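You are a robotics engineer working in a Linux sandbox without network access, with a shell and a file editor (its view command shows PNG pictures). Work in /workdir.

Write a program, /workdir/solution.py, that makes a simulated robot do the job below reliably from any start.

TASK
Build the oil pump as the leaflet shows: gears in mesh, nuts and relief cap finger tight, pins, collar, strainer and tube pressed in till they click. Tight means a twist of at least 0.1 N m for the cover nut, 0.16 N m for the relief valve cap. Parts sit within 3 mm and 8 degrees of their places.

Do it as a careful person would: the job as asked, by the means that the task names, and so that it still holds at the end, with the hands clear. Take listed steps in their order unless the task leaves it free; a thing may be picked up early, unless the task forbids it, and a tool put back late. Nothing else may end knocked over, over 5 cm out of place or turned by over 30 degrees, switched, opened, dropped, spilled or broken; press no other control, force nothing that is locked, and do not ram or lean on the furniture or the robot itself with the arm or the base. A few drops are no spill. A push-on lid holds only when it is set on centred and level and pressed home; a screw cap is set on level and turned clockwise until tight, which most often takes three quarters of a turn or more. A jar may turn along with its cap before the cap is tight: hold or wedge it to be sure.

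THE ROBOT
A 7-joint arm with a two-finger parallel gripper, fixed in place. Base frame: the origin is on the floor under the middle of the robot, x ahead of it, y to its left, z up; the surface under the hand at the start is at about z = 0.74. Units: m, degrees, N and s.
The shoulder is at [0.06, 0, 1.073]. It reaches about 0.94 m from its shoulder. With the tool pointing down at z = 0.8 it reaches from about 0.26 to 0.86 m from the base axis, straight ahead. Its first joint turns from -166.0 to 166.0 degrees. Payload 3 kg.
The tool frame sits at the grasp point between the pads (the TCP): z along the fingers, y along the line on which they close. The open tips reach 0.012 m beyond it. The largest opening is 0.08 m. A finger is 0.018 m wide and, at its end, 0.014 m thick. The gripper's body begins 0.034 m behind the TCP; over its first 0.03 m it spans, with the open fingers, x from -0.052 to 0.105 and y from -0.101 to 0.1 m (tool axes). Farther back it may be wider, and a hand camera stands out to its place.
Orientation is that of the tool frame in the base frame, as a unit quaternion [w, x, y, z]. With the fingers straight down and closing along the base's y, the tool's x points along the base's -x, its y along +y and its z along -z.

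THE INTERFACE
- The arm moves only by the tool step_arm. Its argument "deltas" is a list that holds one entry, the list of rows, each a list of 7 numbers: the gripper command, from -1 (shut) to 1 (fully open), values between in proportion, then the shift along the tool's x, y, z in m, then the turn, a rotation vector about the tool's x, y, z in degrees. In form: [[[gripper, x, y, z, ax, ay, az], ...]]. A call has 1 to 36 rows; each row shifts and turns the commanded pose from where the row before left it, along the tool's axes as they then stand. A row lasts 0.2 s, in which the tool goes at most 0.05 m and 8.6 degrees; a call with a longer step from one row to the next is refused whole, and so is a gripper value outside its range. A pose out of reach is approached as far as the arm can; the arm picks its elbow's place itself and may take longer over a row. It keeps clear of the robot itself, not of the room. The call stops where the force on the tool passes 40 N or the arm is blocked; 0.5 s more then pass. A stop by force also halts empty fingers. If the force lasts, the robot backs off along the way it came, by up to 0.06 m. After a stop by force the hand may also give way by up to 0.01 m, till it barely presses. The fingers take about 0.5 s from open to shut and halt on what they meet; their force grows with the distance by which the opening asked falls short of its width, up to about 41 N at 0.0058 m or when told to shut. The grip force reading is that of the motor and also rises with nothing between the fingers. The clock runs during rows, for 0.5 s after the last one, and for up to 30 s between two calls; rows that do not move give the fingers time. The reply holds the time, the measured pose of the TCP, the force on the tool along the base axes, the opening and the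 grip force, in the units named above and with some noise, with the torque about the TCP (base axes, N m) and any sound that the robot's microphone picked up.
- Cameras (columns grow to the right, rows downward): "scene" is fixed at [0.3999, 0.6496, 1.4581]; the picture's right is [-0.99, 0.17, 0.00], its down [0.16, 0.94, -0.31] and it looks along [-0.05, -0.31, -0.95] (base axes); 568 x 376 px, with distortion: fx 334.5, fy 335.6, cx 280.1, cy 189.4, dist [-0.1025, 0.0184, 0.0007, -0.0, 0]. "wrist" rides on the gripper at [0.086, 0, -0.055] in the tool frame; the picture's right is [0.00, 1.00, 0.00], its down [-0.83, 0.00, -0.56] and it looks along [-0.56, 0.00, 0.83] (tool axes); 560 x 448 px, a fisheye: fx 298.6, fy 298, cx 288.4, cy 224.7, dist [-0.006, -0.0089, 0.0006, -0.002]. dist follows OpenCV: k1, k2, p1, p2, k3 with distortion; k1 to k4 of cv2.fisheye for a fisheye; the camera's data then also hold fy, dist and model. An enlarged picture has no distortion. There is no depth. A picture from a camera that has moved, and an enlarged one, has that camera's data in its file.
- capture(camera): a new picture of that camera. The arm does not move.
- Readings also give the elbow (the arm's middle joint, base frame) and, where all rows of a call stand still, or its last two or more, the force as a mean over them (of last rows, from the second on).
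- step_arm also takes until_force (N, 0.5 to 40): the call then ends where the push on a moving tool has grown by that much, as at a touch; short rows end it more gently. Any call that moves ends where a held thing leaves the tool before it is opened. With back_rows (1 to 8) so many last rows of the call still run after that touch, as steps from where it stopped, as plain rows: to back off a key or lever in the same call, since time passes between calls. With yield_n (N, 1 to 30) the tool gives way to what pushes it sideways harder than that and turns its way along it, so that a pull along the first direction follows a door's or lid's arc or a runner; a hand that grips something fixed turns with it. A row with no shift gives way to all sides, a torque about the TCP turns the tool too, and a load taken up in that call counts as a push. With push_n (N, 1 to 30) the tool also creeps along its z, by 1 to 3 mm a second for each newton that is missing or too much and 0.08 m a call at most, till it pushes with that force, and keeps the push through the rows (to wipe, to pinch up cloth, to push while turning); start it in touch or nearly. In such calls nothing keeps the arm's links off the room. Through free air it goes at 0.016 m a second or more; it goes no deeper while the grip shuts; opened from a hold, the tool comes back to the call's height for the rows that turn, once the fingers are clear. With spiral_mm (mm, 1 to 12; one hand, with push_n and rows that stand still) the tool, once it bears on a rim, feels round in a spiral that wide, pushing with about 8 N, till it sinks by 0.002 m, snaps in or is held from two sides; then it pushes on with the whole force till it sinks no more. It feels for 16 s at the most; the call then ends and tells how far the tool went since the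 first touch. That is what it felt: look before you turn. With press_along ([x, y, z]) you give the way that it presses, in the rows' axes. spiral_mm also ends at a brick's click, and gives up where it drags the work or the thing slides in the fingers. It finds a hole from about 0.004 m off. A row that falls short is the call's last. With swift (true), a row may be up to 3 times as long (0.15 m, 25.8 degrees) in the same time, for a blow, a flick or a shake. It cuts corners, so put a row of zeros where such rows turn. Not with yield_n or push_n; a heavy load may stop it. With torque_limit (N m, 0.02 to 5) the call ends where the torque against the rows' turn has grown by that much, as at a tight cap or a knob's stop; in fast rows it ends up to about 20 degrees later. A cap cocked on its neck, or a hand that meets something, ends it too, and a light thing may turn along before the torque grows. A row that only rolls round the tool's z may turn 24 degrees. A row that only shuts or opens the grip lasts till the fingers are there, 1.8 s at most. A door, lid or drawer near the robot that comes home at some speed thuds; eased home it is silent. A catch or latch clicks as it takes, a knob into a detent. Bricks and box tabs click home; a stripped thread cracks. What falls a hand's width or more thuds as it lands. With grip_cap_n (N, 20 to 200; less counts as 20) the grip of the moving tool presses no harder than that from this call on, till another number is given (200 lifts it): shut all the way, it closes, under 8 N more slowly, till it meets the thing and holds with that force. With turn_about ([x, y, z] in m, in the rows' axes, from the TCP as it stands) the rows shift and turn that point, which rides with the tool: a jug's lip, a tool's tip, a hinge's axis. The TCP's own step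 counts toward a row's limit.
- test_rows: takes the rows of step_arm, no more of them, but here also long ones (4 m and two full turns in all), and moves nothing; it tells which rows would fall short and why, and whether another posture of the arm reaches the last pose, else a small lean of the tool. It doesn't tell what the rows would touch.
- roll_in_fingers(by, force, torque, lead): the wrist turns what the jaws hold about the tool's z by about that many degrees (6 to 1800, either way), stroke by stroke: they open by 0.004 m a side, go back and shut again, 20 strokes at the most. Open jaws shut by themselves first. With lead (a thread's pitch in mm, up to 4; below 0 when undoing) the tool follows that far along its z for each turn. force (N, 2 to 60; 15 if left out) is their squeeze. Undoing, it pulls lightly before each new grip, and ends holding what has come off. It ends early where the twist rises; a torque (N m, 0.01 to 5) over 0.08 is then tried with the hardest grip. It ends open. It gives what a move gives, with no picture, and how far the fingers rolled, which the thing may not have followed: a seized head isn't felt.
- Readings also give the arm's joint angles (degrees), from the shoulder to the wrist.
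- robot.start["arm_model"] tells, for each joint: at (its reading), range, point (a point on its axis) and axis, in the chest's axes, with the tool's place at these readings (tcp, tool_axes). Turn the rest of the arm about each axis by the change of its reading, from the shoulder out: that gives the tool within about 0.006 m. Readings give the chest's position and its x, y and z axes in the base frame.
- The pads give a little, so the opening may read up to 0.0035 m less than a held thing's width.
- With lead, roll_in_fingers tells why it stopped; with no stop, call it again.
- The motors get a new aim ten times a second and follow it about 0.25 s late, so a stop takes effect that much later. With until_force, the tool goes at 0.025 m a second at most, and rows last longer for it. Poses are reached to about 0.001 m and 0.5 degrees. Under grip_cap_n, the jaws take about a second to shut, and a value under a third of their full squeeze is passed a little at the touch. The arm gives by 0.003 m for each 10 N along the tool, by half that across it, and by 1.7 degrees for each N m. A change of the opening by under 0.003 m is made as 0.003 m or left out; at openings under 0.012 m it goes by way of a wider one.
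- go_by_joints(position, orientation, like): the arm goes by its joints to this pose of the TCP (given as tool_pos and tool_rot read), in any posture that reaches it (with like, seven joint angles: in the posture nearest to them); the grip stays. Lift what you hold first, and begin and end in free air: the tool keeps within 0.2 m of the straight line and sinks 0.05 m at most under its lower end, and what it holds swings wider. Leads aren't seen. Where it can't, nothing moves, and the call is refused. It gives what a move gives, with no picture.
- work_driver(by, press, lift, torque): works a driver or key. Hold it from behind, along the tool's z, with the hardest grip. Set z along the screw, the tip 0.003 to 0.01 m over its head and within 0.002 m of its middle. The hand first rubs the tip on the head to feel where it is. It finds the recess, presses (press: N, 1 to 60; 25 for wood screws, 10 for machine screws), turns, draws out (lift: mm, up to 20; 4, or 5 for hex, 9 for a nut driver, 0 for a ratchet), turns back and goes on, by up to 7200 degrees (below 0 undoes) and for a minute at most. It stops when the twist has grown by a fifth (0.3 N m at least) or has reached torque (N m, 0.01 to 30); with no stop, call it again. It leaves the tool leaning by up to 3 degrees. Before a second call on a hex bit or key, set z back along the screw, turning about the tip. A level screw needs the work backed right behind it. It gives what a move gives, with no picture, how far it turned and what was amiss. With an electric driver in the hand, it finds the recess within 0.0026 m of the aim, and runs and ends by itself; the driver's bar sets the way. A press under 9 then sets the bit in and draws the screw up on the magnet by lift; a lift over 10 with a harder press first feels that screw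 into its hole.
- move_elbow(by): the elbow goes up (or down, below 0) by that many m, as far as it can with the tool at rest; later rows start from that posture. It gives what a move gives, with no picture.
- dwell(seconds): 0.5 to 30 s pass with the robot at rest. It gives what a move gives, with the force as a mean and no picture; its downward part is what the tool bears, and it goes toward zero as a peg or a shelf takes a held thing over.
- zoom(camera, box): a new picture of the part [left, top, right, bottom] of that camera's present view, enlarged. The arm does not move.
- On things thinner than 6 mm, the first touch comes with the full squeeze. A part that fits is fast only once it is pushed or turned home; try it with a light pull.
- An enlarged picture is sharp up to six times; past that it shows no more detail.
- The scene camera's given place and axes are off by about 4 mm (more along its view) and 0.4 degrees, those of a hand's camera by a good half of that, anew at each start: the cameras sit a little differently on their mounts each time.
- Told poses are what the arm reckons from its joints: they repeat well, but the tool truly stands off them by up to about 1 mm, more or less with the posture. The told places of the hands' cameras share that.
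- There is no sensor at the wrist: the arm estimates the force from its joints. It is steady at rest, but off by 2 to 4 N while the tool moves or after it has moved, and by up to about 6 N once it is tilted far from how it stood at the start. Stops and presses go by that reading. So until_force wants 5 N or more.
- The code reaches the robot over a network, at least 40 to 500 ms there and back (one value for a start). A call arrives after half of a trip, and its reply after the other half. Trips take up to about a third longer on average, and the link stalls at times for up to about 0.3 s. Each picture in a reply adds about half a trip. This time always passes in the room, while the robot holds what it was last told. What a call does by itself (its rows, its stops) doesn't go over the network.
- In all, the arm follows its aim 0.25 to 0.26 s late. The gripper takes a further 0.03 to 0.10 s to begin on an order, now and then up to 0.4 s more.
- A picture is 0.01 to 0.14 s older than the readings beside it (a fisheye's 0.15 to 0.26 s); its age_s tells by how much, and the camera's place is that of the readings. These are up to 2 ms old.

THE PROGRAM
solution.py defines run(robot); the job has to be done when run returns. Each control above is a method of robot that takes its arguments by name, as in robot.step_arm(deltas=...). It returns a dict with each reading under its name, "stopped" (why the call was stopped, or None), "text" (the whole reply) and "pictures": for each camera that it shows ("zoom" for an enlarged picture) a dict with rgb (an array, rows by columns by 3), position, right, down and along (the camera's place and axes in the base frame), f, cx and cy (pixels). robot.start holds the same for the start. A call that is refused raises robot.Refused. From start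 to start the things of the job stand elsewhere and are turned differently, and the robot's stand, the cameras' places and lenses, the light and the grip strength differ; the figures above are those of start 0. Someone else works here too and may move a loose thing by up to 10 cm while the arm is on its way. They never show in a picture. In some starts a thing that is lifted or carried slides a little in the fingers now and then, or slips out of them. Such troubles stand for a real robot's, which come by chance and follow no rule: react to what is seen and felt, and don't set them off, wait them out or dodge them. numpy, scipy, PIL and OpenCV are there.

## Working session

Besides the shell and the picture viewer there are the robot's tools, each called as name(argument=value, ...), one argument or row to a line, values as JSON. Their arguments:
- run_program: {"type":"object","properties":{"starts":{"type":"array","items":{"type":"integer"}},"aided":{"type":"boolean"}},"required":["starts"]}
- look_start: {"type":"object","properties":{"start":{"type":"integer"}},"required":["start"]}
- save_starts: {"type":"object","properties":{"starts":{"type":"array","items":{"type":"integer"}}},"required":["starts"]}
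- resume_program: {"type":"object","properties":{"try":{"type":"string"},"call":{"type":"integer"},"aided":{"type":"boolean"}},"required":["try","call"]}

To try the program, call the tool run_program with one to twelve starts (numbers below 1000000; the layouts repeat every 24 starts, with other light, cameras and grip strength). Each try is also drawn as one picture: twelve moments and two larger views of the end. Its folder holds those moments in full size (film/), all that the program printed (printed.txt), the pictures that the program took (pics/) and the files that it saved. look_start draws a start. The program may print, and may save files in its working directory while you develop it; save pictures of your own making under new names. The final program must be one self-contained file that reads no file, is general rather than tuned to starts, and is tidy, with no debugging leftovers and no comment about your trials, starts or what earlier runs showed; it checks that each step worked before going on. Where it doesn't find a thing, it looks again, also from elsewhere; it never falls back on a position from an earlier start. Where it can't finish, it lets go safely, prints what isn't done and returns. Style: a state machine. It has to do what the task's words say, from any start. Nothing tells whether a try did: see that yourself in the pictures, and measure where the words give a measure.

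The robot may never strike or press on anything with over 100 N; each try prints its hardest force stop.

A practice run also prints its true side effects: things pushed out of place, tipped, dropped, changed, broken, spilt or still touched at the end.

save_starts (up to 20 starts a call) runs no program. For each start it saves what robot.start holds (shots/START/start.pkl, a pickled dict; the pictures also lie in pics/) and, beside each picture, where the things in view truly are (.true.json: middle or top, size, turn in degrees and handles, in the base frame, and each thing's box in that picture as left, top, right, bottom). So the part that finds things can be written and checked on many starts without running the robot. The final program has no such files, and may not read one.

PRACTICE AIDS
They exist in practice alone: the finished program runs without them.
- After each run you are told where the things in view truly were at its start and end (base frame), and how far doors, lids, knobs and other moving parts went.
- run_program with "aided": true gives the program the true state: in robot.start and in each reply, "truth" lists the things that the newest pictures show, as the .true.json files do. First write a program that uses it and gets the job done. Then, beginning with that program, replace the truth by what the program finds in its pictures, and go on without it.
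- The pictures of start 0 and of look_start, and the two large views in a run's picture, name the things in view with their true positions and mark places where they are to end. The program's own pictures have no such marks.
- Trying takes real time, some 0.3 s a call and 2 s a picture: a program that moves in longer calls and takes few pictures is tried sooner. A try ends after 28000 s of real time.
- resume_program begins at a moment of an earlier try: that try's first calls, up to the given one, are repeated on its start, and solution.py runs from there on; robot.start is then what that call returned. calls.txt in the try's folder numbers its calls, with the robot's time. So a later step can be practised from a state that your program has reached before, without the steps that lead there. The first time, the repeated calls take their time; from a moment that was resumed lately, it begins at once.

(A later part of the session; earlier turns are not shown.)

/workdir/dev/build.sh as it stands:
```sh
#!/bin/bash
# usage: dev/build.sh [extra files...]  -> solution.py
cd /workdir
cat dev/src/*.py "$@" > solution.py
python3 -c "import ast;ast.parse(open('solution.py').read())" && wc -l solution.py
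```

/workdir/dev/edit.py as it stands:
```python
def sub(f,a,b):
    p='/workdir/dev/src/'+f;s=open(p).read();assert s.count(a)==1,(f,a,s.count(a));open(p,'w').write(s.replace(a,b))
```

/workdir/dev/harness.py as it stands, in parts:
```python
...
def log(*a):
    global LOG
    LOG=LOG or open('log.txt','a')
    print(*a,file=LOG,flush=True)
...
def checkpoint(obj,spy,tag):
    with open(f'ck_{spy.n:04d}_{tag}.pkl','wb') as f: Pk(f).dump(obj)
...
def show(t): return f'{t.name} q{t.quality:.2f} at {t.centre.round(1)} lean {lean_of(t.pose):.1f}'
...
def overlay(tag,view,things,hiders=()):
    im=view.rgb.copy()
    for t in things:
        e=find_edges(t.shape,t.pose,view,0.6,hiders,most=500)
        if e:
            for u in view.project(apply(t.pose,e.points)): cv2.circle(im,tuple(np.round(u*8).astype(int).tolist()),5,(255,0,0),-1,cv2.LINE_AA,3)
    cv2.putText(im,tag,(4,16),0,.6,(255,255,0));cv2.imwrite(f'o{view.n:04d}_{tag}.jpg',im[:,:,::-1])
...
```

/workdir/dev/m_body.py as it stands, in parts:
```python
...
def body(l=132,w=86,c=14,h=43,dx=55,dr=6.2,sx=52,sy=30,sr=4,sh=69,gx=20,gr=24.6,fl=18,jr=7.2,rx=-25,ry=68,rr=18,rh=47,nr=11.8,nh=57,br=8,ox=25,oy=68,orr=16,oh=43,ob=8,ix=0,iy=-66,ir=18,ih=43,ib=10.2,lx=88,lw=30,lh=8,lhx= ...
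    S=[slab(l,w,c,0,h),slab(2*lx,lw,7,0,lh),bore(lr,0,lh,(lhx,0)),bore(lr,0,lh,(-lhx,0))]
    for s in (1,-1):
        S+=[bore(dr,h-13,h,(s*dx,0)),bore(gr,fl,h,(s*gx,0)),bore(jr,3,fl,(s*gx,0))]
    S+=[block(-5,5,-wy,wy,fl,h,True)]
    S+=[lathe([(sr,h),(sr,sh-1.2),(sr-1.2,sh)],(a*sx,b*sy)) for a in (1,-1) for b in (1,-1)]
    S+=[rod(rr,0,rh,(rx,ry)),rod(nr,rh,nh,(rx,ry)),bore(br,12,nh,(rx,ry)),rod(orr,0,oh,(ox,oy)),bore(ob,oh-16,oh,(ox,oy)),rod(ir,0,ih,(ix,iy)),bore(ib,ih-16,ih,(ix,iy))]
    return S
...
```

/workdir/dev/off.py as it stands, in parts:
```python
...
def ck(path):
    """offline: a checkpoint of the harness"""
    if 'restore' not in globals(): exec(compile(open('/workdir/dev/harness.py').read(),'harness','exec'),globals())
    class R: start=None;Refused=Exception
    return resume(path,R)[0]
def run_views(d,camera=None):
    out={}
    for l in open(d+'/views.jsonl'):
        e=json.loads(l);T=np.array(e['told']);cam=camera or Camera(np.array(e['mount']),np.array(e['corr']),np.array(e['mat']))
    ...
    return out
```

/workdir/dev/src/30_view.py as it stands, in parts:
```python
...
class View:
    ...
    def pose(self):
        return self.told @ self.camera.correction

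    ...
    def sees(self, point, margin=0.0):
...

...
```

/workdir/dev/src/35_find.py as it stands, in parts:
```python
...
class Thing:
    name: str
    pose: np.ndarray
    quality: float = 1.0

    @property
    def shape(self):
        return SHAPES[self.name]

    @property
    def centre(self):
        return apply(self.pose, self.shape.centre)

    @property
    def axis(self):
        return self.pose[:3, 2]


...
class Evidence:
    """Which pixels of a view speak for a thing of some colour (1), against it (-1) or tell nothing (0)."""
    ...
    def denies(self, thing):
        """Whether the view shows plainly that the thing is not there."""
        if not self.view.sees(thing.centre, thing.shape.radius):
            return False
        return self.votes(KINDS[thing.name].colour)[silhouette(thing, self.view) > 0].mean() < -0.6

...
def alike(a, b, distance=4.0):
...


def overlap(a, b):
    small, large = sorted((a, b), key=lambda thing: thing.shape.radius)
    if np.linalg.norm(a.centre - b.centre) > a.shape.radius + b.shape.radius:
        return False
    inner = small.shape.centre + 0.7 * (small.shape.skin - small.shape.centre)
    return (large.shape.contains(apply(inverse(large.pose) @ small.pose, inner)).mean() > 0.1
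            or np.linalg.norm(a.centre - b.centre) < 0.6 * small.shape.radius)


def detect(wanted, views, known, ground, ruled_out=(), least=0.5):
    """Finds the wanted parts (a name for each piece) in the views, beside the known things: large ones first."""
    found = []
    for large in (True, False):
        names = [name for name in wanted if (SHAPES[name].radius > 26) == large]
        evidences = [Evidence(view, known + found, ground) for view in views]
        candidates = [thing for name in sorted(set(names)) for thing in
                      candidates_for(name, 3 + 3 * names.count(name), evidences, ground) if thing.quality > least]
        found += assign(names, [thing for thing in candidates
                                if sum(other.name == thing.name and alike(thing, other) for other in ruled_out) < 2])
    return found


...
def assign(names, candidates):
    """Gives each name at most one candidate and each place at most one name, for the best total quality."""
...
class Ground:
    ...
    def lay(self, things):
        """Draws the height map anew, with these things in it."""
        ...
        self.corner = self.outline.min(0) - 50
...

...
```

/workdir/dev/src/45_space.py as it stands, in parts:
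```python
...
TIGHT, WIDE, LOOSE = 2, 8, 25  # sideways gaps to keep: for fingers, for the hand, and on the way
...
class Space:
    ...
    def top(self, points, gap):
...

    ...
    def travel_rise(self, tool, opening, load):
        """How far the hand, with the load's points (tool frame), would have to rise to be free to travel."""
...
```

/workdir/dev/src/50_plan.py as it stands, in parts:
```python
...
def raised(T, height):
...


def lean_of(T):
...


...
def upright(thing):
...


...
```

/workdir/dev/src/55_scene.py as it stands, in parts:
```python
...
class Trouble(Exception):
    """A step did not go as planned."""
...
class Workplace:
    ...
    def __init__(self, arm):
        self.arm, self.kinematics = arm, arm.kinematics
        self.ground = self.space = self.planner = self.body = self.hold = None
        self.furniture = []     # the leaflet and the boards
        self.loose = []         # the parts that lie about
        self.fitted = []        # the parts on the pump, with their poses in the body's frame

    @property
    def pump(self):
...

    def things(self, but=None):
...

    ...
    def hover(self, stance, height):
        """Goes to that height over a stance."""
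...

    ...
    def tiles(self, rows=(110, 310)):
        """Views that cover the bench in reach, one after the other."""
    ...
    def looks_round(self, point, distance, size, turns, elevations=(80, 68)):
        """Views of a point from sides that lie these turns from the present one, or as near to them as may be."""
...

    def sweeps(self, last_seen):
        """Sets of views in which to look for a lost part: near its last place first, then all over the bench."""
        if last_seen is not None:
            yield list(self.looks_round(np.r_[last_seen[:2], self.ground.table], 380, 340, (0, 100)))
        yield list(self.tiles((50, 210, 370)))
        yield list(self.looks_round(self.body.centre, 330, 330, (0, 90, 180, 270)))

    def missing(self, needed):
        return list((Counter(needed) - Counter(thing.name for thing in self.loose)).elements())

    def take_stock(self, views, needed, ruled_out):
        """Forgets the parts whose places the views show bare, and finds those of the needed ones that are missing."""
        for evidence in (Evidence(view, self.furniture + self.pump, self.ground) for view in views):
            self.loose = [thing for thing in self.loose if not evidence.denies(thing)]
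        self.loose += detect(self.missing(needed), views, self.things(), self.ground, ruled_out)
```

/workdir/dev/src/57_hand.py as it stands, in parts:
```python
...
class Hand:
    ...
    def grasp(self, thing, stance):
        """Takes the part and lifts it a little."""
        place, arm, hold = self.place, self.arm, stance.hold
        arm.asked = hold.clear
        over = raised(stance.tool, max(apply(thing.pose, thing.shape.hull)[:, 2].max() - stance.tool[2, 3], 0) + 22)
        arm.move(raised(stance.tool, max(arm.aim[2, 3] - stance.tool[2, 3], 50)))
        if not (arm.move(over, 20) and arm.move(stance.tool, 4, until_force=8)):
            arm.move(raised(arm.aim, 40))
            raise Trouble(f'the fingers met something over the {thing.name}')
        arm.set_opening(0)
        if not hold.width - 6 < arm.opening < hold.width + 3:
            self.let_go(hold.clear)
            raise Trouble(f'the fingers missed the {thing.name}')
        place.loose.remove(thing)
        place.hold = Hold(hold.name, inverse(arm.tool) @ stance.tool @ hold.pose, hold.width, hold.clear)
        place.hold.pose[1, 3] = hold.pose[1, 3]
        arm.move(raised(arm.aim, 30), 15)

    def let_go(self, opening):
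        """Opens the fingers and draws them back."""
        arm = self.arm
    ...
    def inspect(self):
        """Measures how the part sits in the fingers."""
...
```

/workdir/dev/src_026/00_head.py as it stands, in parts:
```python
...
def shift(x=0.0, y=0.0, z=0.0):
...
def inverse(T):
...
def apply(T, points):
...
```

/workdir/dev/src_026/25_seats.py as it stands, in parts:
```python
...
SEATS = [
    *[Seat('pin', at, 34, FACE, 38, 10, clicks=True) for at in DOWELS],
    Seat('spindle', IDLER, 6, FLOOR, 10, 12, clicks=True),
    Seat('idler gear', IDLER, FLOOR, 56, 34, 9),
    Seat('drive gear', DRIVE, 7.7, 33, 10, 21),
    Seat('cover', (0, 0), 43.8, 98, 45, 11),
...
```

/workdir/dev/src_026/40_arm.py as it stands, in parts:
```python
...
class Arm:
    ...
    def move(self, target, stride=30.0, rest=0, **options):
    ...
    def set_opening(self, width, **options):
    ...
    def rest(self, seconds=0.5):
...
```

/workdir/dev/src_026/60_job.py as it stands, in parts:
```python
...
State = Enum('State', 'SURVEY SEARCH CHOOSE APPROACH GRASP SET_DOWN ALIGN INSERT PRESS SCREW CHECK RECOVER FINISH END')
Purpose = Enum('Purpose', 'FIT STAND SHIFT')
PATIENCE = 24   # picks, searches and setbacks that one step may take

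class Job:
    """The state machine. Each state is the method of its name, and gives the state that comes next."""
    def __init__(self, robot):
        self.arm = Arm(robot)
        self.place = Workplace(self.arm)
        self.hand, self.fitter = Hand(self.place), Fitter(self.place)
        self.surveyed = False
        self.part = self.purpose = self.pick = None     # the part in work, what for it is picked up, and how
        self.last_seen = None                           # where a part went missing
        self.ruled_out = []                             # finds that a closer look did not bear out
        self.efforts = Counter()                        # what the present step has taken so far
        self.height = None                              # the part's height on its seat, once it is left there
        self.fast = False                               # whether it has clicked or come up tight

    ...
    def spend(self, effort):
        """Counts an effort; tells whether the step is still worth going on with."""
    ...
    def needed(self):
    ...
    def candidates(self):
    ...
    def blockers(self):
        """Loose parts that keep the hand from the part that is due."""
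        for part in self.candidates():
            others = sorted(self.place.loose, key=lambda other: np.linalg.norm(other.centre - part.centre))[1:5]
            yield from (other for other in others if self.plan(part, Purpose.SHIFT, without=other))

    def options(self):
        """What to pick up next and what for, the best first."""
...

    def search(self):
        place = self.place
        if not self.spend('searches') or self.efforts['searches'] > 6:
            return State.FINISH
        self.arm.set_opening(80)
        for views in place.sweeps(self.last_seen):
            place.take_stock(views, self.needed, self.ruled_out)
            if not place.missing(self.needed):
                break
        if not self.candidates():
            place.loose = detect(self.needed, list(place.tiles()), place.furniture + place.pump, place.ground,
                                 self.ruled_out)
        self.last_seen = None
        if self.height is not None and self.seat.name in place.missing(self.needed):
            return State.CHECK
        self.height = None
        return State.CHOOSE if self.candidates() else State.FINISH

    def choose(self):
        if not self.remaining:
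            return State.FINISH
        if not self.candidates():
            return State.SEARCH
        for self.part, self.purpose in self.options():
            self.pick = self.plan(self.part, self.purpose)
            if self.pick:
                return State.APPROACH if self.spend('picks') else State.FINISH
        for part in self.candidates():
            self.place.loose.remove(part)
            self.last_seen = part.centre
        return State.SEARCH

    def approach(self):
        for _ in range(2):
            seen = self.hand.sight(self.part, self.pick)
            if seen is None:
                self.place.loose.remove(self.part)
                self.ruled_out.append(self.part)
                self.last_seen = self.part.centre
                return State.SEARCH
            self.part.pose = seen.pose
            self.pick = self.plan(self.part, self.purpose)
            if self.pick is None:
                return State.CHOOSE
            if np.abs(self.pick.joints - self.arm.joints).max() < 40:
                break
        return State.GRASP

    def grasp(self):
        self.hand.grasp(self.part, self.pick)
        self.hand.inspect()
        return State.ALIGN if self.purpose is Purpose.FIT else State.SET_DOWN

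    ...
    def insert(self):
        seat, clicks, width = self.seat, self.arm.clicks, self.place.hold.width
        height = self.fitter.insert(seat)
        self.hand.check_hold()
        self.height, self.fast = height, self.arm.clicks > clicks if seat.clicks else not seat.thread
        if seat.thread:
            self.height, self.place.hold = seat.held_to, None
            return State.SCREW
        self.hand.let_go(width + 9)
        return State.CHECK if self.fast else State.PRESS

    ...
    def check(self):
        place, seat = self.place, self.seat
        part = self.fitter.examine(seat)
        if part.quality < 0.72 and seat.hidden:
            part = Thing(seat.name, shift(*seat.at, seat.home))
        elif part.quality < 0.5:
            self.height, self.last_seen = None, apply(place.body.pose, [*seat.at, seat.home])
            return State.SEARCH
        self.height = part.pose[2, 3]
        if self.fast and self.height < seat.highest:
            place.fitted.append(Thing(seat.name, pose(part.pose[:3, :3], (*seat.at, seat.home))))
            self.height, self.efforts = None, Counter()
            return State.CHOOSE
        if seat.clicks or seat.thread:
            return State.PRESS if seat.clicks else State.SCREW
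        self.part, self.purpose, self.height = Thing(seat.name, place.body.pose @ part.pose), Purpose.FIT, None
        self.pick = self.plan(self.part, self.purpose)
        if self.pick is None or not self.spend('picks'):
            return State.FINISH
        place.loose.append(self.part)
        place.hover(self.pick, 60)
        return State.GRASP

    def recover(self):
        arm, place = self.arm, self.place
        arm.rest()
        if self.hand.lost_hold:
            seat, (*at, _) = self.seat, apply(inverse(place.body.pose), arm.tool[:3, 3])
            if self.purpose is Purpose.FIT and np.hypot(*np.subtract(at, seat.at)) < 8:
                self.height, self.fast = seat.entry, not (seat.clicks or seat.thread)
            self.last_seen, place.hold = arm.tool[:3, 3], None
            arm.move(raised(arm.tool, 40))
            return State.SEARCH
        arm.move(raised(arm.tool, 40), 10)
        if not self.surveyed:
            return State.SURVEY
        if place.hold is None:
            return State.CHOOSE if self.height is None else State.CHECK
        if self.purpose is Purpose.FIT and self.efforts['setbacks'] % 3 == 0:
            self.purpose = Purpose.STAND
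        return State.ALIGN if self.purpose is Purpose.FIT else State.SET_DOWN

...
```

```bash
cd /workdir; python3 - <<'E'
import sys;sys.path.insert(0,'/workdir/dev')
from edit import sub
p='/workdir/dev/src/55_scene.py';s=open(p).read();s=s[:s.index('    def sweeps(')]+'''    def missing(self, needed):
        return list((Counter(needed) - Counter(thing.name for thing in self.loose)).elements())

    def take_stock(self, views, needed):
        """Forgets the parts whose places the views show bare, and finds those of the needed ones that are missing."""
        for evidence in (Evidence(view, self.furniture + self.pump, self.ground) for view in views):
            self.loose = [thing for thing in self.loose if not evidence.denies(thing)]
        self.loose += detect(self.missing(needed), views, self.things(), self.ground, self.ruled_out)

    def check_pump(self, needed):
        """Looks for missing parts beside the pump and on top of it."""
        views = list(self.looks_round(self.body.centre, 290, 290, (0, 90, 180, 270)))
        self.take_stock(views, needed)
        for name in set(self.missing(needed)):
            part = find_on_pump(name, views, self.pump, self.ground)
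            if part.quality > 0.5 and not among(part, self.ruled_out):
                self.loose.append(part)

    def hunt(self, needed, last_seen):
        """Looks for missing parts: where one was last seen, at the pump, all over, and at last for all of them anew."""
        self.ground.lay(self.ground.boards + self.pump)
        for distance, size in ((240, 170), (380, 340)):
            if last_seen is not None and self.missing(needed):
                point = np.r_[last_seen[:2], self.ground.table + 10]
                self.take_stock(list(self.looks_round(point, distance, size, (0, 100))), needed)
        if self.missing(needed):
            self.check_pump(needed)
        if self.missing(needed):
            self.take_stock(list(self.tiles((50, 210, 370))), needed)
        if needed[0] not in (part.name for part in self.loose):
            self.loose = detect(needed, list(self.tiles()), self.furniture + self.pump, self.ground, self.ruled_out, 0.4)
'''
open(p,'w').write(s)
sub('55_scene.py','''        self.fitted = []        # the parts on the pump, with their poses in the body's frame
''','''        self.fitted = []        # the parts on the pump, with their poses in the body's frame
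        self.ruled_out = []     # finds that a closer look did not bear out
''')
sub('35_find.py','''def overlap(a, b):''','''def among(thing, ruled_out):
    """Whether such a find has been ruled out twice."""
    return sum(other.name == thing.name and alike(thing, other) for other in ruled_out) >= 2


def overlap(a, b):''')
sub('35_find.py','''        found += assign(names, [thing for thing in candidates
                                if sum(other.name == thing.name and alike(thing, other) for other in ruled_out) < 2])
''','''        found += assign(names, [thing for thing in candidates if not among(thing, ruled_out)])
''')
sub('60_job.py','''        self.ruled_out = []                             # finds that a closer look did not bear out
''','')
sub('60_job.py','PATIENCE = 24 ','PATIENCE = 36 ')
s=open('/workdir/dev/src/60_job.py').read();a=s.index('    def search(self):');b=s.index('    def choose(self):')
sub('60_job.py',s[a:b],'''    def search(self):
        place, seat = self.place, self.seat
        if not self.spend('searches'):
            return State.FINISH
        self.arm.set_opening(80)
        place.hunt(self.needed, self.last_seen)
        self.last_seen = None
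        for part in self.candidates():
            *at, height = (inverse(place.body.pose) @ upright(part))[:3, 3]
            if np.hypot(*np.subtract(at, seat.at)) < 3 and lean_of(upright(part)) < 10 and height < seat.entry:
                place.loose.remove(part)
                self.height, self.fast = height, seat.drops_in
        if self.height is not None and seat.name in place.missing(self.needed):
            return State.CHECK
        self.height = None
        return State.CHOOSE if self.candidates() else State.FINISH

    def look_again(self, part):
        """Forgets the part, so that the search finds it anew."""
        self.place.loose.remove(part)
        self.last_seen = part.centre
        return State.SEARCH

''')
sub('60_job.py','''        for part in self.candidates():
            self.place.loose.remove(part)
            self.last_seen = part.centre
        return State.SEARCH
''','''        parts = self.candidates()
        return self.look_again(parts[self.efforts['searches'] % len(parts)])
''')
sub('60_job.py','''                self.place.loose.remove(self.part)
                self.ruled_out.append(self.part)
                self.last_seen = self.part.centre
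                return State.SEARCH
''','''                self.place.ruled_out.append(self.part)
                return self.look_again(self.part)
''')
sub('60_job.py','''        self.hand.grasp(self.part, self.pick)
        self.hand.inspect()
''','''        if not self.hand.grasp(self.part, self.pick):
            self.place.planner.failed.append(self.pick.tool)
            return self.look_again(self.part)
        self.hand.inspect()
''')
sub('57_hand.py','''        """Takes the part and lifts it a little."""''','''        """Takes the part and lifts it a little; tells whether the fingers got it."""''')
sub('57_hand.py','''            raise Trouble(f'the fingers met something over the {thing.name}')
''','''            return False
''')
sub('57_hand.py','''            raise Trouble(f'the fingers missed the {thing.name}')
''','''            return False
''')
sub('57_hand.py','''        arm.move(raised(arm.aim, 30), 15)

''','''        arm.move(raised(arm.aim, 30), 15)
        return True

''')
sub('25_seats.py','''    @property
    def highest(self):''','''    @property
    def drops_in(self):
        return not (self.clicks or self.thread)

    @property
    def highest(self):''')
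sub('60_job.py',"seat.entry, not (seat.clicks or seat.thread)","seat.entry, seat.drops_in")
sub('60_job.py',"self.arm.clicks > clicks if seat.clicks else not seat.thread","self.arm.clicks > clicks if seat.clicks else seat.drops_in")
sub('60_job.py',"        if seat.clicks or seat.thread:\n            return State.PRESS","        if not seat.drops_in:\n            return State.PRESS")
sub('60_job.py',"seat.at)) < 8:","seat.at)) < 15:")
E
cat > dev/drops.py <<'E'

# ---- dev: drops each part once on the pump
for _s in SEATS[6:10]: _s.home,_s.held_to,_s.thread=60.4,61.5,None
SEATS[12].home,SEATS[12].held_to,SEATS[12].thread=53.2,54.3,None
DROPPED=set();DROP_STEPS=globals().get('DROP_STEPS',[0,1,2,3,4,6,8,10,11,12,13,14,15,16])
def true_thing(spy,name,fitted):
    N={'dowel pin':'pin','idler spindle':'spindle','idler gear':'idler gear','drive gear':'drive gear','pump cover':'cover','cover nut':'nut','relief plunger':'plunger','relief spring':'spring','relief valve cap':'cap','drive sprocket':'sprocket','retaining collar':'collar','outlet tube':'tube','pickup strainer':'strainer'}
    tr=spy.truth['things'] if isinstance(spy.truth,dict) and spy.truth else spy.truth
    return [t for t in tr if N.get(t['name'])==name and all(np.linalg.norm(1000*np.array(t['centre'])-f.centre)>6 for f in fitted if f.name==name)]
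_align=Job.align
def align(self):
    place,arm=self.place,self.arm;k=len(place.fitted)
    if k in DROP_STEPS and k not in DROPPED:
        DROPPED.add(k);rng=np.random.default_rng(int(abs(place.body.pose[0,3])*1000)+k)
        self.fitter.hover(self.seat,85)
        while True:
            at=rng.uniform(-1,1,2)*[66,80]
            if place.space.top(apply(place.body.pose,[*at,0]),TIGHT)>place.ground.table+10 and np.hypot(*(at-self.seat.at))>16: break
        T=shift(*(apply(place.body.pose,[*at,0])-arm.aim[:3,3])[:2])@arm.aim
        T=raised(T,place.space.travel_rise(T,arm.opening,place.hold.load)+8+rng.uniform(0,25))
        arm.move(raised(arm.aim,max(T[2,3]-arm.aim[2,3],0)));arm.move(T);arm.set_opening(place.hold.width+12);arm.rest(1);arm.set_opening(0)
        log('NOTE dropped',self.seat.name,'over',at);checkpoint(self,arm.robot,f'drop{k}')
        raise Trouble('dropped')
    return _align(self)
Job.align=align
_fop=find_on_pump
def find_on_pump(name,views,pump,ground):
    t0=time.process_time();r=_fop(name,views,pump,ground);spy=JOB[0].arm.robot;known=JOB[0].place.things()
    tr=true_thing(spy,name,known)
    log('NOTE on pump',show(r),'in body',apply(inverse(pump[0].pose),r.centre).round(),f'cpu {time.process_time()-t0:.0f}','views',[v.n for v in views],'truth',[(np.round(1000*np.array(t['centre'])).tolist(),t['tilt']) for t in tr])
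    for v in views[:2]: overlay('pump',v,[r],[(t.shape,t.pose) for t in pump])
    return r
JOB=[]
_adv=Job.advance
def advance(self,state):
    JOB[:]=[self];return _adv(self,state)
Job.advance=advance
E
dev/build.sh dev/harness.py dev/joblog.py dev/drops.py; cat > /tmp/t3.py <<'E'
exec(open('/workdir/dev/off.py').read())
d='/workdir/runs/026_start29';job=ck(sorted(glob.glob(d+'/ck_*.pkl'))[-1]);V=run_views(d,job.arm.camera);p=job.place
p.ground.lay(p.ground.boards+p.pump);cv2.imwrite('/tmp/relief.png',p.ground.relief*2)
ks=[k for k in sorted(V) if 900<k<980];vs=[V[k]() for k in ks];vs=[v for v in vs if v.sees(p.body.centre,130)][:4];print(len(vs))
for name in ('pin','nut','collar','strainer','plunger'):
    t0=time.time();r=find_on_pump(name,vs,p.pump,p.ground);print(show(r),time.time()-t0)
E
cd /tmp; python3 t3.py
```

```text
2653 solution.py
4
pin q0.19 at [378.1 583.9 795.8] lean 90.2 2.6626687049865723
nut q0.15 at [379.  580.3 801.1] lean 107.5 3.7572720050811768
collar q0.15 at [303.5 522.8 819.8] lean 0.3 2.396411418914795
strainer q0.14 at [365.3 551.4 883.2] lean 179.0 5.353658676147461
plunger q0.14 at [387.1 580.7 794.2] lean 92.2 3.3099682331085205
```

```bash
cd /workdir; sed -i 's/if part.quality > 0.5 and not among/if part.quality > 0.3 and not among/' dev/src/55_scene.py; python3 - <<'E'
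p='/workdir/dev/drops.py';s=open(p).read()
s=s.replace("""    if k in DROP_STEPS and k not in DROPPED:
        DROPPED.add(k);rng=np.random.default_rng(int(abs(place.body.pose[0,3])*1000)+k)
""","""    rng=np.random.default_rng(int(abs(place.body.pose[0,3])*1000)+k);new=k not in DROPPED;DROPPED.add(k)
    if k in DROP_STEPS and new and rng.random()<0.42:
""")
open(p,'w').write(s)
E
dev/build.sh dev/harness.py dev/joblog.py dev/drops.py; python3 -c "
import ast;ast.parse(open('solution.py').read())"; python3 -m pyflakes solution.py 2>/dev/null | head
```

```text
2653 solution.py
```

run_program(
  starts=[48,49,50,51,52,53,54,55,56,57,58,59],
  aided=true,
)

```text
start 48: the simulator could not run this start; take another

start 49: the simulator could not run this start; take another

start 50: the program ran to its end; ended at 1004 s after 503 calls; force stops 0; side effects: none; picture: runs/027_start50/film.png
truly, at the start (base frame, m): oil pump body middle [0.525, 0.478, 0.774], turned -65.0 degrees; idler gear middle [0.356, 0.564, 0.76], turned 19.0 degrees; drive gear middle [0.451, 0.698, 0.759], turned 103.0 degrees; pump cover middle [0.616, 0.132, 0.753], turned -81.0 degrees; relief plunger middle [0.414, 0.749, 0.751], turned -165.0 degrees; relief spring middle [0.452, 0.245, 0.755], turned 82.0 degrees; drive sprocket middle [0.852, 0.343, 0.748], turned -152.0 degrees; idler spindle middle [0.257, 0.419, 0.747], turned 73.0 degrees; dowel pin middle [0.18, 0.493, 0.746], turned -14.0 degrees; dowel pin middle [0.156, 0.567, 0.746], turned 145.0 degrees; cover nut middle [0.785, 0.263, 0.754], turned 115.0 degrees; cover nut middle [0.377, 0.421, 0.746], turned 82.0 degrees; cover nut middle [0.51, 0.249, 0.746], turned -128.0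 degrees; cover nut middle [0.75, 0.09, 0.746], turned 138.0 degrees; relief valve cap middle [0.095, 0.638, 0.752], turned 171.0 degrees; retaining collar middle [0.607, 0.354, 0.751], turned 9.0 degrees
truly, at the end (base frame, m): oil pump body middle [0.525, 0.478, 0.774], turned -65.0 degrees; idler gear middle [0.533, 0.459, 0.771], turned -52.0 degrees; drive gear middle [0.507, 0.476, 0.79], turned -14.0 degrees; pump cover middle [0.616, 0.132, 0.753], turned -81.0 degrees; relief plunger middle [0.414, 0.749, 0.751], turned -165.0 degrees; relief spring middle [0.452, 0.245, 0.755], turned 82.0 degrees; drive sprocket middle [0.852, 0.343, 0.748], turned -152.0 degrees; idler spindle middle [0.533, 0.459, 0.771], turned -128.0 degrees; dowel pin middle [0.548, 0.428, 0.785], turned -150.0 degrees; dowel pin middle [0.5, 0.527, 0.785], turned -153.0 degrees; cover nut middle [0.785, 0.263, 0.754], turned 115.0 degrees; cover nut middle [0.51, 0.249, 0.746], turned -128.0 degrees; cover nut middle [0.75, 0.09, 0.746], turned 138.0 degrees; relief valve cap middle [0.095, 0.638, 0.752], turned 171.0 degrees; retaining collar middle [0.607, 0.354, 0.751], turned 9.0 degrees; pickup strainer middle [0.725, 0.406, 0.764], turned 111.0 degrees
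ALIGN: the arm was stopped on its way
ALIGN: dropped
ALIGN: dropped
Not done: drive gear, cover, nut, nut, nut, nut, plunger, spring, cap, sprocket, collar, tube, strainer

start 51: the program ran to its end; ended at 1816 s after 1237 calls; force stops 0; side effects: none; picture: runs/027_start51/film.png
truly, at the start (base frame, m): oil pump body middle [0.389, 0.438, 0.774], turned 44.0 degrees; idler gear middle [0.049, 0.716, 0.752], turned 111.0 degrees; drive gear middle [0.418, 0.69, 0.785], turned 101.0 degrees; pump cover middle [0.455, 0.228, 0.753], turned 3.0 degrees; relief plunger middle [0.16, 0.466, 0.751], turned 52.0 degrees; relief spring middle [0.328, 0.716, 0.755], turned -170.0 degrees; drive sprocket middle [0.801, 0.422, 0.748], turned 118.0 degrees; idler spindle middle [0.309, 0.537, 0.747], turned -63.0 degrees; dowel pin middle [0.269, 0.488, 0.746], turned 164.0 degrees; dowel pin middle [0.036, 0.607, 0.746], turned -154.0 degrees; cover nut middle [0.592, 0.286, 0.754], turned 33.0 degrees; cover nut middle [0.618, 0.376, 0.754], turned 31.0 degrees; cover nut middle [0.71, 0.532, 0.746], turned 124.0 degrees; cover nut middle [0.679, 0.322, 0.754], turned 148.0 degrees; relief valve cap middle [0.094, 0.531, 0.752], turned 95.0 degrees; retaining collar middle [0.548, 0.106, 0.746], turned -172.0 degrees
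truly, at the end (base frame, m): oil pump body middle [0.389, 0.438, 0.774], turned 44.0 degrees; drive gear middle [0.375, 0.423, 0.793], turned -55.0 degrees; pump cover middle [0.39, 0.437, 0.797], turned 44.0 degrees; drive sprocket middle [0.375, 0.423, 0.819], turned 125.0 degrees; dowel pin middle [0.35, 0.399, 0.785], turned 39.0 degrees; dowel pin middle [0.429, 0.475, 0.785], turned 47.0 degrees; cover nut middle [0.373, 0.379, 0.807], turned 58.0 degrees; cover nut middle [0.407, 0.495, 0.807], turned 58.0 degrees; cover nut middle [0.448, 0.451, 0.807], turned -151.0 degrees; cover nut middle [0.331, 0.423, 0.807], turned 179.0 degrees; relief valve cap middle [0.325, 0.469, 0.805], turned 119.0 degrees; retaining collar middle [0.375, 0.423, 0.834], turned -104.0 degrees; pickup strainer middle [0.435, 0.389, 0.81], turned -138.0 degrees; outlet tube middle [0.361, 0.503, 0.798], turned 100.0 degrees; pump kit board middle [0.615, 0.318, 0.752], turned -45.0 degrees; pump kit board middle [0.194, 0.647, 0.75], turned -45.0 degrees
ALIGN: dropped
SET_DOWN: there is no clear way for the arm
ALIGN: dropped
ALIGN: dropped
ALIGN: dropped
ALIGN: dropped
ALIGN: dropped
ALIGN: dropped
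The pump is built.

start 52: the program ran to its end; ended at 2380 s after 1468 calls; force stops 0; side effects: none; picture: runs/027_start52/film.png
truly, at the start (base frame, m): oil pump body middle [0.352, 0.465, 0.774], turned -147.0 degrees; idler gear middle [0.192, 0.411, 0.752], turned 157.0 degrees; drive gear middle [0.037, 0.659, 0.793], turned 24.0 degrees; pump cover middle [0.327, 0.238, 0.753], turned 137.0 degrees; relief plunger middle [0.124, 0.512, 0.759], turned 39.0 degrees; relief spring middle [0.317, 0.736, 0.755], turned -62.0 degrees; drive sprocket middle [0.543, 0.036, 0.748], turned 144.0 degrees; idler spindle middle [0.329, 0.632, 0.747], turned 151.0 degrees; dowel pin middle [0.385, 0.711, 0.746], turned -166.0 degrees; dowel pin middle [0.092, 0.397, 0.746], turned -35.0 degrees; cover nut middle [0.252, 0.354, 0.746], turned -174.0 degrees; cover nut middle [0.506, 0.181, 0.746], turned 110.0 degrees; cover nut middle [0.647, 0.388, 0.746], turned -32.0 degrees; cover nut middle [0.651, 0.115, 0.746], turned -55.0 degrees; relief valve cap middle [0.206, 0.336, 0.752], turned -46.0 degrees; retaining collar middle [0.535, 0.15, 0.746], turned -171.0 degrees
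truly, at the end (base frame, m): oil pump body middle [0.352, 0.465, 0.774], turned -147.0 degrees; drive gear middle [0.368, 0.478, 0.793], turned -5.0 degrees; pump cover middle [0.351, 0.466, 0.797], turned -147.0 degrees; relief plunger middle [0.124, 0.512, 0.759], turned 39.0 degrees; relief spring middle [0.317, 0.736, 0.755], turned -62.0 degrees; drive sprocket middle [0.543, 0.036, 0.748], turned 144.0 degrees; dowel pin middle [0.397, 0.496, 0.785], turned -163.0 degrees; dowel pin middle [0.305, 0.436, 0.785], turned -179.0 degrees; cover nut middle [0.374, 0.445, 0.802], turned -105.0 degrees; cover nut middle [0.378, 0.52, 0.807], turned -87.0 degrees; cover nut middle [0.324, 0.413, 0.807], turned -72.0 degrees; cover nut middle [0.411, 0.47, 0.807], turned -27.0 degrees; relief valve cap middle [0.206, 0.336, 0.752], turned -46.0 degrees; retaining collar middle [0.535, 0.15, 0.746], turned -171.0 degrees; pickup strainer middle [0.438, 0.226, 0.76], turned -116.0 degrees; outlet tube middle [0.394, 0.139, 0.751], turned 166.0 degrees
ALIGN: dropped
ALIGN: dropped
Not done: nut, plunger, spring, cap, sprocket, collar, tube, strainer

start 53: the simulator could not run this start; take another

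start 54: the program ran to its end; ended at 2424 s after 1569 calls; force stops 2, the hardest at 40 N; side effects: none; picture: runs/027_start54/film.png
truly, at the start (base frame, m): oil pump body middle [0.364, 0.437, 0.774], turned -46.0 degrees; idler gear middle [0.272, 0.818, 0.752], turned 86.0 degrees; drive gear middle [0.086, 0.611, 0.793], turned -63.0 degrees; pump cover middle [0.456, 0.154, 0.753], turned 133.0 degrees; relief plunger middle [0.224, 0.363, 0.751], turned 45.0 degrees; relief spring middle [0.53, 0.521, 0.755], turned 110.0 degrees; drive sprocket middle [0.342, 0.268, 0.748], turned 41.0 degrees; idler spindle middle [0.182, 0.835, 0.747], turned 15.0 degrees; dowel pin middle [0.152, 0.49, 0.754], turned 137.0 degrees; dowel pin middle [0.256, 0.277, 0.746], turned -116.0 degrees; cover nut middle [0.281, 0.518, 0.746], turned 112.0 degrees; cover nut middle [0.508, 0.221, 0.746], turned 178.0 degrees; cover nut middle [0.595, 0.232, 0.754], turned -14.0 degrees; cover nut middle [0.728, 0.213, 0.746], turned -91.0 degrees; relief valve cap middle [0.068, 0.477, 0.752], turned 166.0 degrees; retaining collar middle [0.551, 0.424, 0.754], turned -131.0 degrees
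truly, at the end (base frame, m): oil pump body middle [0.364, 0.437, 0.774], turned -46.0 degrees; drive gear middle [0.349, 0.45, 0.793], turned -6.0 degrees; pump cover middle [0.363, 0.436, 0.797], turned -45.0 degrees; drive sprocket middle [0.349, 0.451, 0.819], turned 84.0 degrees; dowel pin middle [0.324, 0.475, 0.785], turned 166.0 degrees; dowel pin middle [0.402, 0.397, 0.785], turned 154.0 degrees; cover nut middle [0.378, 0.378, 0.807], turned 105.0 degrees; cover nut middle [0.348, 0.494, 0.807], turned -106.0 degrees; cover nut middle [0.421, 0.42, 0.807], turned 30.0 degrees; cover nut middle [0.305, 0.452, 0.807], turned -15.0 degrees; relief valve cap middle [0.394, 0.501, 0.805], turned 149.0 degrees; retaining collar middle [0.349, 0.45, 0.834], turned -73.0 degrees; pickup strainer middle [0.316, 0.39, 0.81], turned 39.0 degrees; outlet tube middle [0.429, 0.466, 0.798], turned 152.0 degrees; pump kit board middle [0.159, 0.612, 0.75], turned -45.0 degrees; pump kit board middle [0.578, 0.285, 0.752], turned -45.0 degrees
ALIGN: dropped
ALIGN: dropped
ALIGN: dropped
ALIGN: dropped
ALIGN: dropped
The pump is built.

start 55: the simulator could not run this start; take another

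start 56: the simulator could not run this start; take another

start 57: the simulator could not run this start; take another

start 58: the program ran to its end; ended at 726 s after 459 calls; force stops 0; side effects: none; picture: runs/027_start58/film.png
truly, at the start (base frame, m): oil pump body middle [0.401, 0.415, 0.774], turned -146.0 degrees; idler gear middle [0.444, 0.662, 0.752], turned -86.0 degrees; drive gear middle [0.397, 0.744, 0.785], turned -110.0 degrees; pump cover middle [0.513, 0.195, 0.753], turned -48.0 degrees; relief plunger middle [0.129, 0.709, 0.751], turned -54.0 degrees; relief spring middle [0.28, 0.324, 0.755], turned -50.0 degrees; drive sprocket middle [0.732, 0.272, 0.756], turned -133.0 degrees; idler spindle middle [0.215, 0.394, 0.747], turned -160.0 degrees; dowel pin middle [0.497, 0.535, 0.746], turned 171.0 degrees; dowel pin middle [0.33, 0.28, 0.746], turned 160.0 degrees; cover nut middle [0.585, 0.086, 0.746], turned -105.0 degrees; cover nut middle [0.759, 0.167, 0.746], turned 149.0 degrees; cover nut middle [0.707, 0.047, 0.746], turned 32.0 degrees; cover nut middle [0.727, 0.139, 0.746], turned -43.0 degrees; relief valve cap middle [0.181, 0.802, 0.752], turned 79.0 degrees; retaining collar middle [0.7, 0.348, 0.751], turned 74.0 degrees
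truly, at the end (base frame, m): oil pump body middle [0.401, 0.415, 0.774], turned -146.0 degrees; idler gear middle [0.444, 0.662, 0.752], turned -86.0 degrees; drive gear middle [0.397, 0.744, 0.785], turned -110.0 degrees; pump cover middle [0.513, 0.195, 0.753], turned -48.0 degrees; relief plunger middle [0.129, 0.709, 0.751], turned -54.0 degrees; drive sprocket middle [0.732, 0.272, 0.756], turned -133.0 degrees; idler spindle middle [0.215, 0.394, 0.747], turned -160.0 degrees; dowel pin middle [0.382, 0.408, 0.763], turned 37.0 degrees; cover nut middle [0.585, 0.086, 0.746], turned -105.0 degrees; cover nut middle [0.759, 0.167, 0.746], turned 149.0 degrees; cover nut middle [0.707, 0.047, 0.746], turned 32.0 degrees; cover nut middle [0.727, 0.139, 0.746], turned -43.0 degrees; relief valve cap middle [0.181, 0.802, 0.752], turned 79.0 degrees; retaining collar middle [0.7, 0.348, 0.751], turned 74.0 degrees; pickup strainer middle [0.606, 0.266, 0.768], turned 44.0 degrees; outlet tube middle [0.397, 0.187, 0.751], turned -101.0 degrees
ALIGN: dropped
Not done: pin, spindle, idler gear, drive gear, cover, nut, nut, nut, nut, plunger, spring, cap, sprocket, collar, tube, strainer

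start 59: the program ran to its end; ended at 3050 s after 1718 calls; force stops 0; side effects: none; picture: runs/027_start59/film.png
truly, at the start (base frame, m): oil pump body middle [0.442, 0.598, 0.774], turned 46.0 degrees; idler gear middle [0.108, 0.567, 0.752], turned -89.0 degrees; drive gear middle [0.341, 0.783, 0.785], turned -171.0 degrees; pump cover middle [0.488, 0.255, 0.753], turned 82.0 degrees; relief plunger middle [0.183, 0.755, 0.759], turned 135.0 degrees; relief spring middle [0.36, 0.443, 0.755], turned 160.0 degrees; drive sprocket middle [0.647, 0.127, 0.748], turned -148.0 degrees; idler spindle middle [0.27, 0.828, 0.751], turned 45.0 degrees; dowel pin middle [0.24, 0.546, 0.746], turned -53.0 degrees; dowel pin middle [0.29, 0.644, 0.754], turned 32.0 degrees; cover nut middle [0.406, 0.728, 0.746], turned 151.0 degrees; cover nut middle [0.344, 0.528, 0.746], turned -148.0 degrees; cover nut middle [0.292, 0.48, 0.746], turned 88.0 degrees; relief valve cap middle [0.269, 0.385, 0.752], turned -59.0 degrees; retaining collar middle [0.708, 0.213, 0.746], turned 52.0 degrees; pickup strainer middle [0.401, 0.382, 0.76], turned -175.0 degrees
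truly, at the end (base frame, m): oil pump body middle [0.442, 0.598, 0.774], turned 46.0 degrees; idler gear middle [0.108, 0.567, 0.752], turned -89.0 degrees; drive gear middle [0.341, 0.783, 0.785], turned -171.0 degrees; pump cover middle [0.488, 0.255, 0.753], turned 82.0 degrees; relief plunger middle [0.183, 0.755, 0.759], turned 135.0 degrees; drive sprocket middle [0.647, 0.127, 0.748], turned -148.0 degrees; idler spindle middle [0.27, 0.828, 0.751], turned 42.0 degrees; dowel pin middle [0.481, 0.636, 0.785], turned 76.0 degrees; cover nut middle [0.406, 0.728, 0.746], turned 151.0 degrees; cover nut middle [0.344, 0.528, 0.746], turned -148.0 degrees; cover nut middle [0.79, 0.416, 0.746], turned -162.0 degrees; relief valve cap middle [0.269, 0.385, 0.752], turned -59.0 degrees; retaining collar middle [0.708, 0.213, 0.746], turned 52.0 degrees; pickup strainer middle [0.401, 0.382, 0.76], turned -175.0 degrees; outlet tube middle [0.56, 0.399, 0.759], turned 64.0 degrees
ALIGN: dropped
Not done: pin, spindle, idler gear, drive gear, cover, nut, nut, nut, nut, plunger, spring, cap, sprocket, collar, tube, strainer
```

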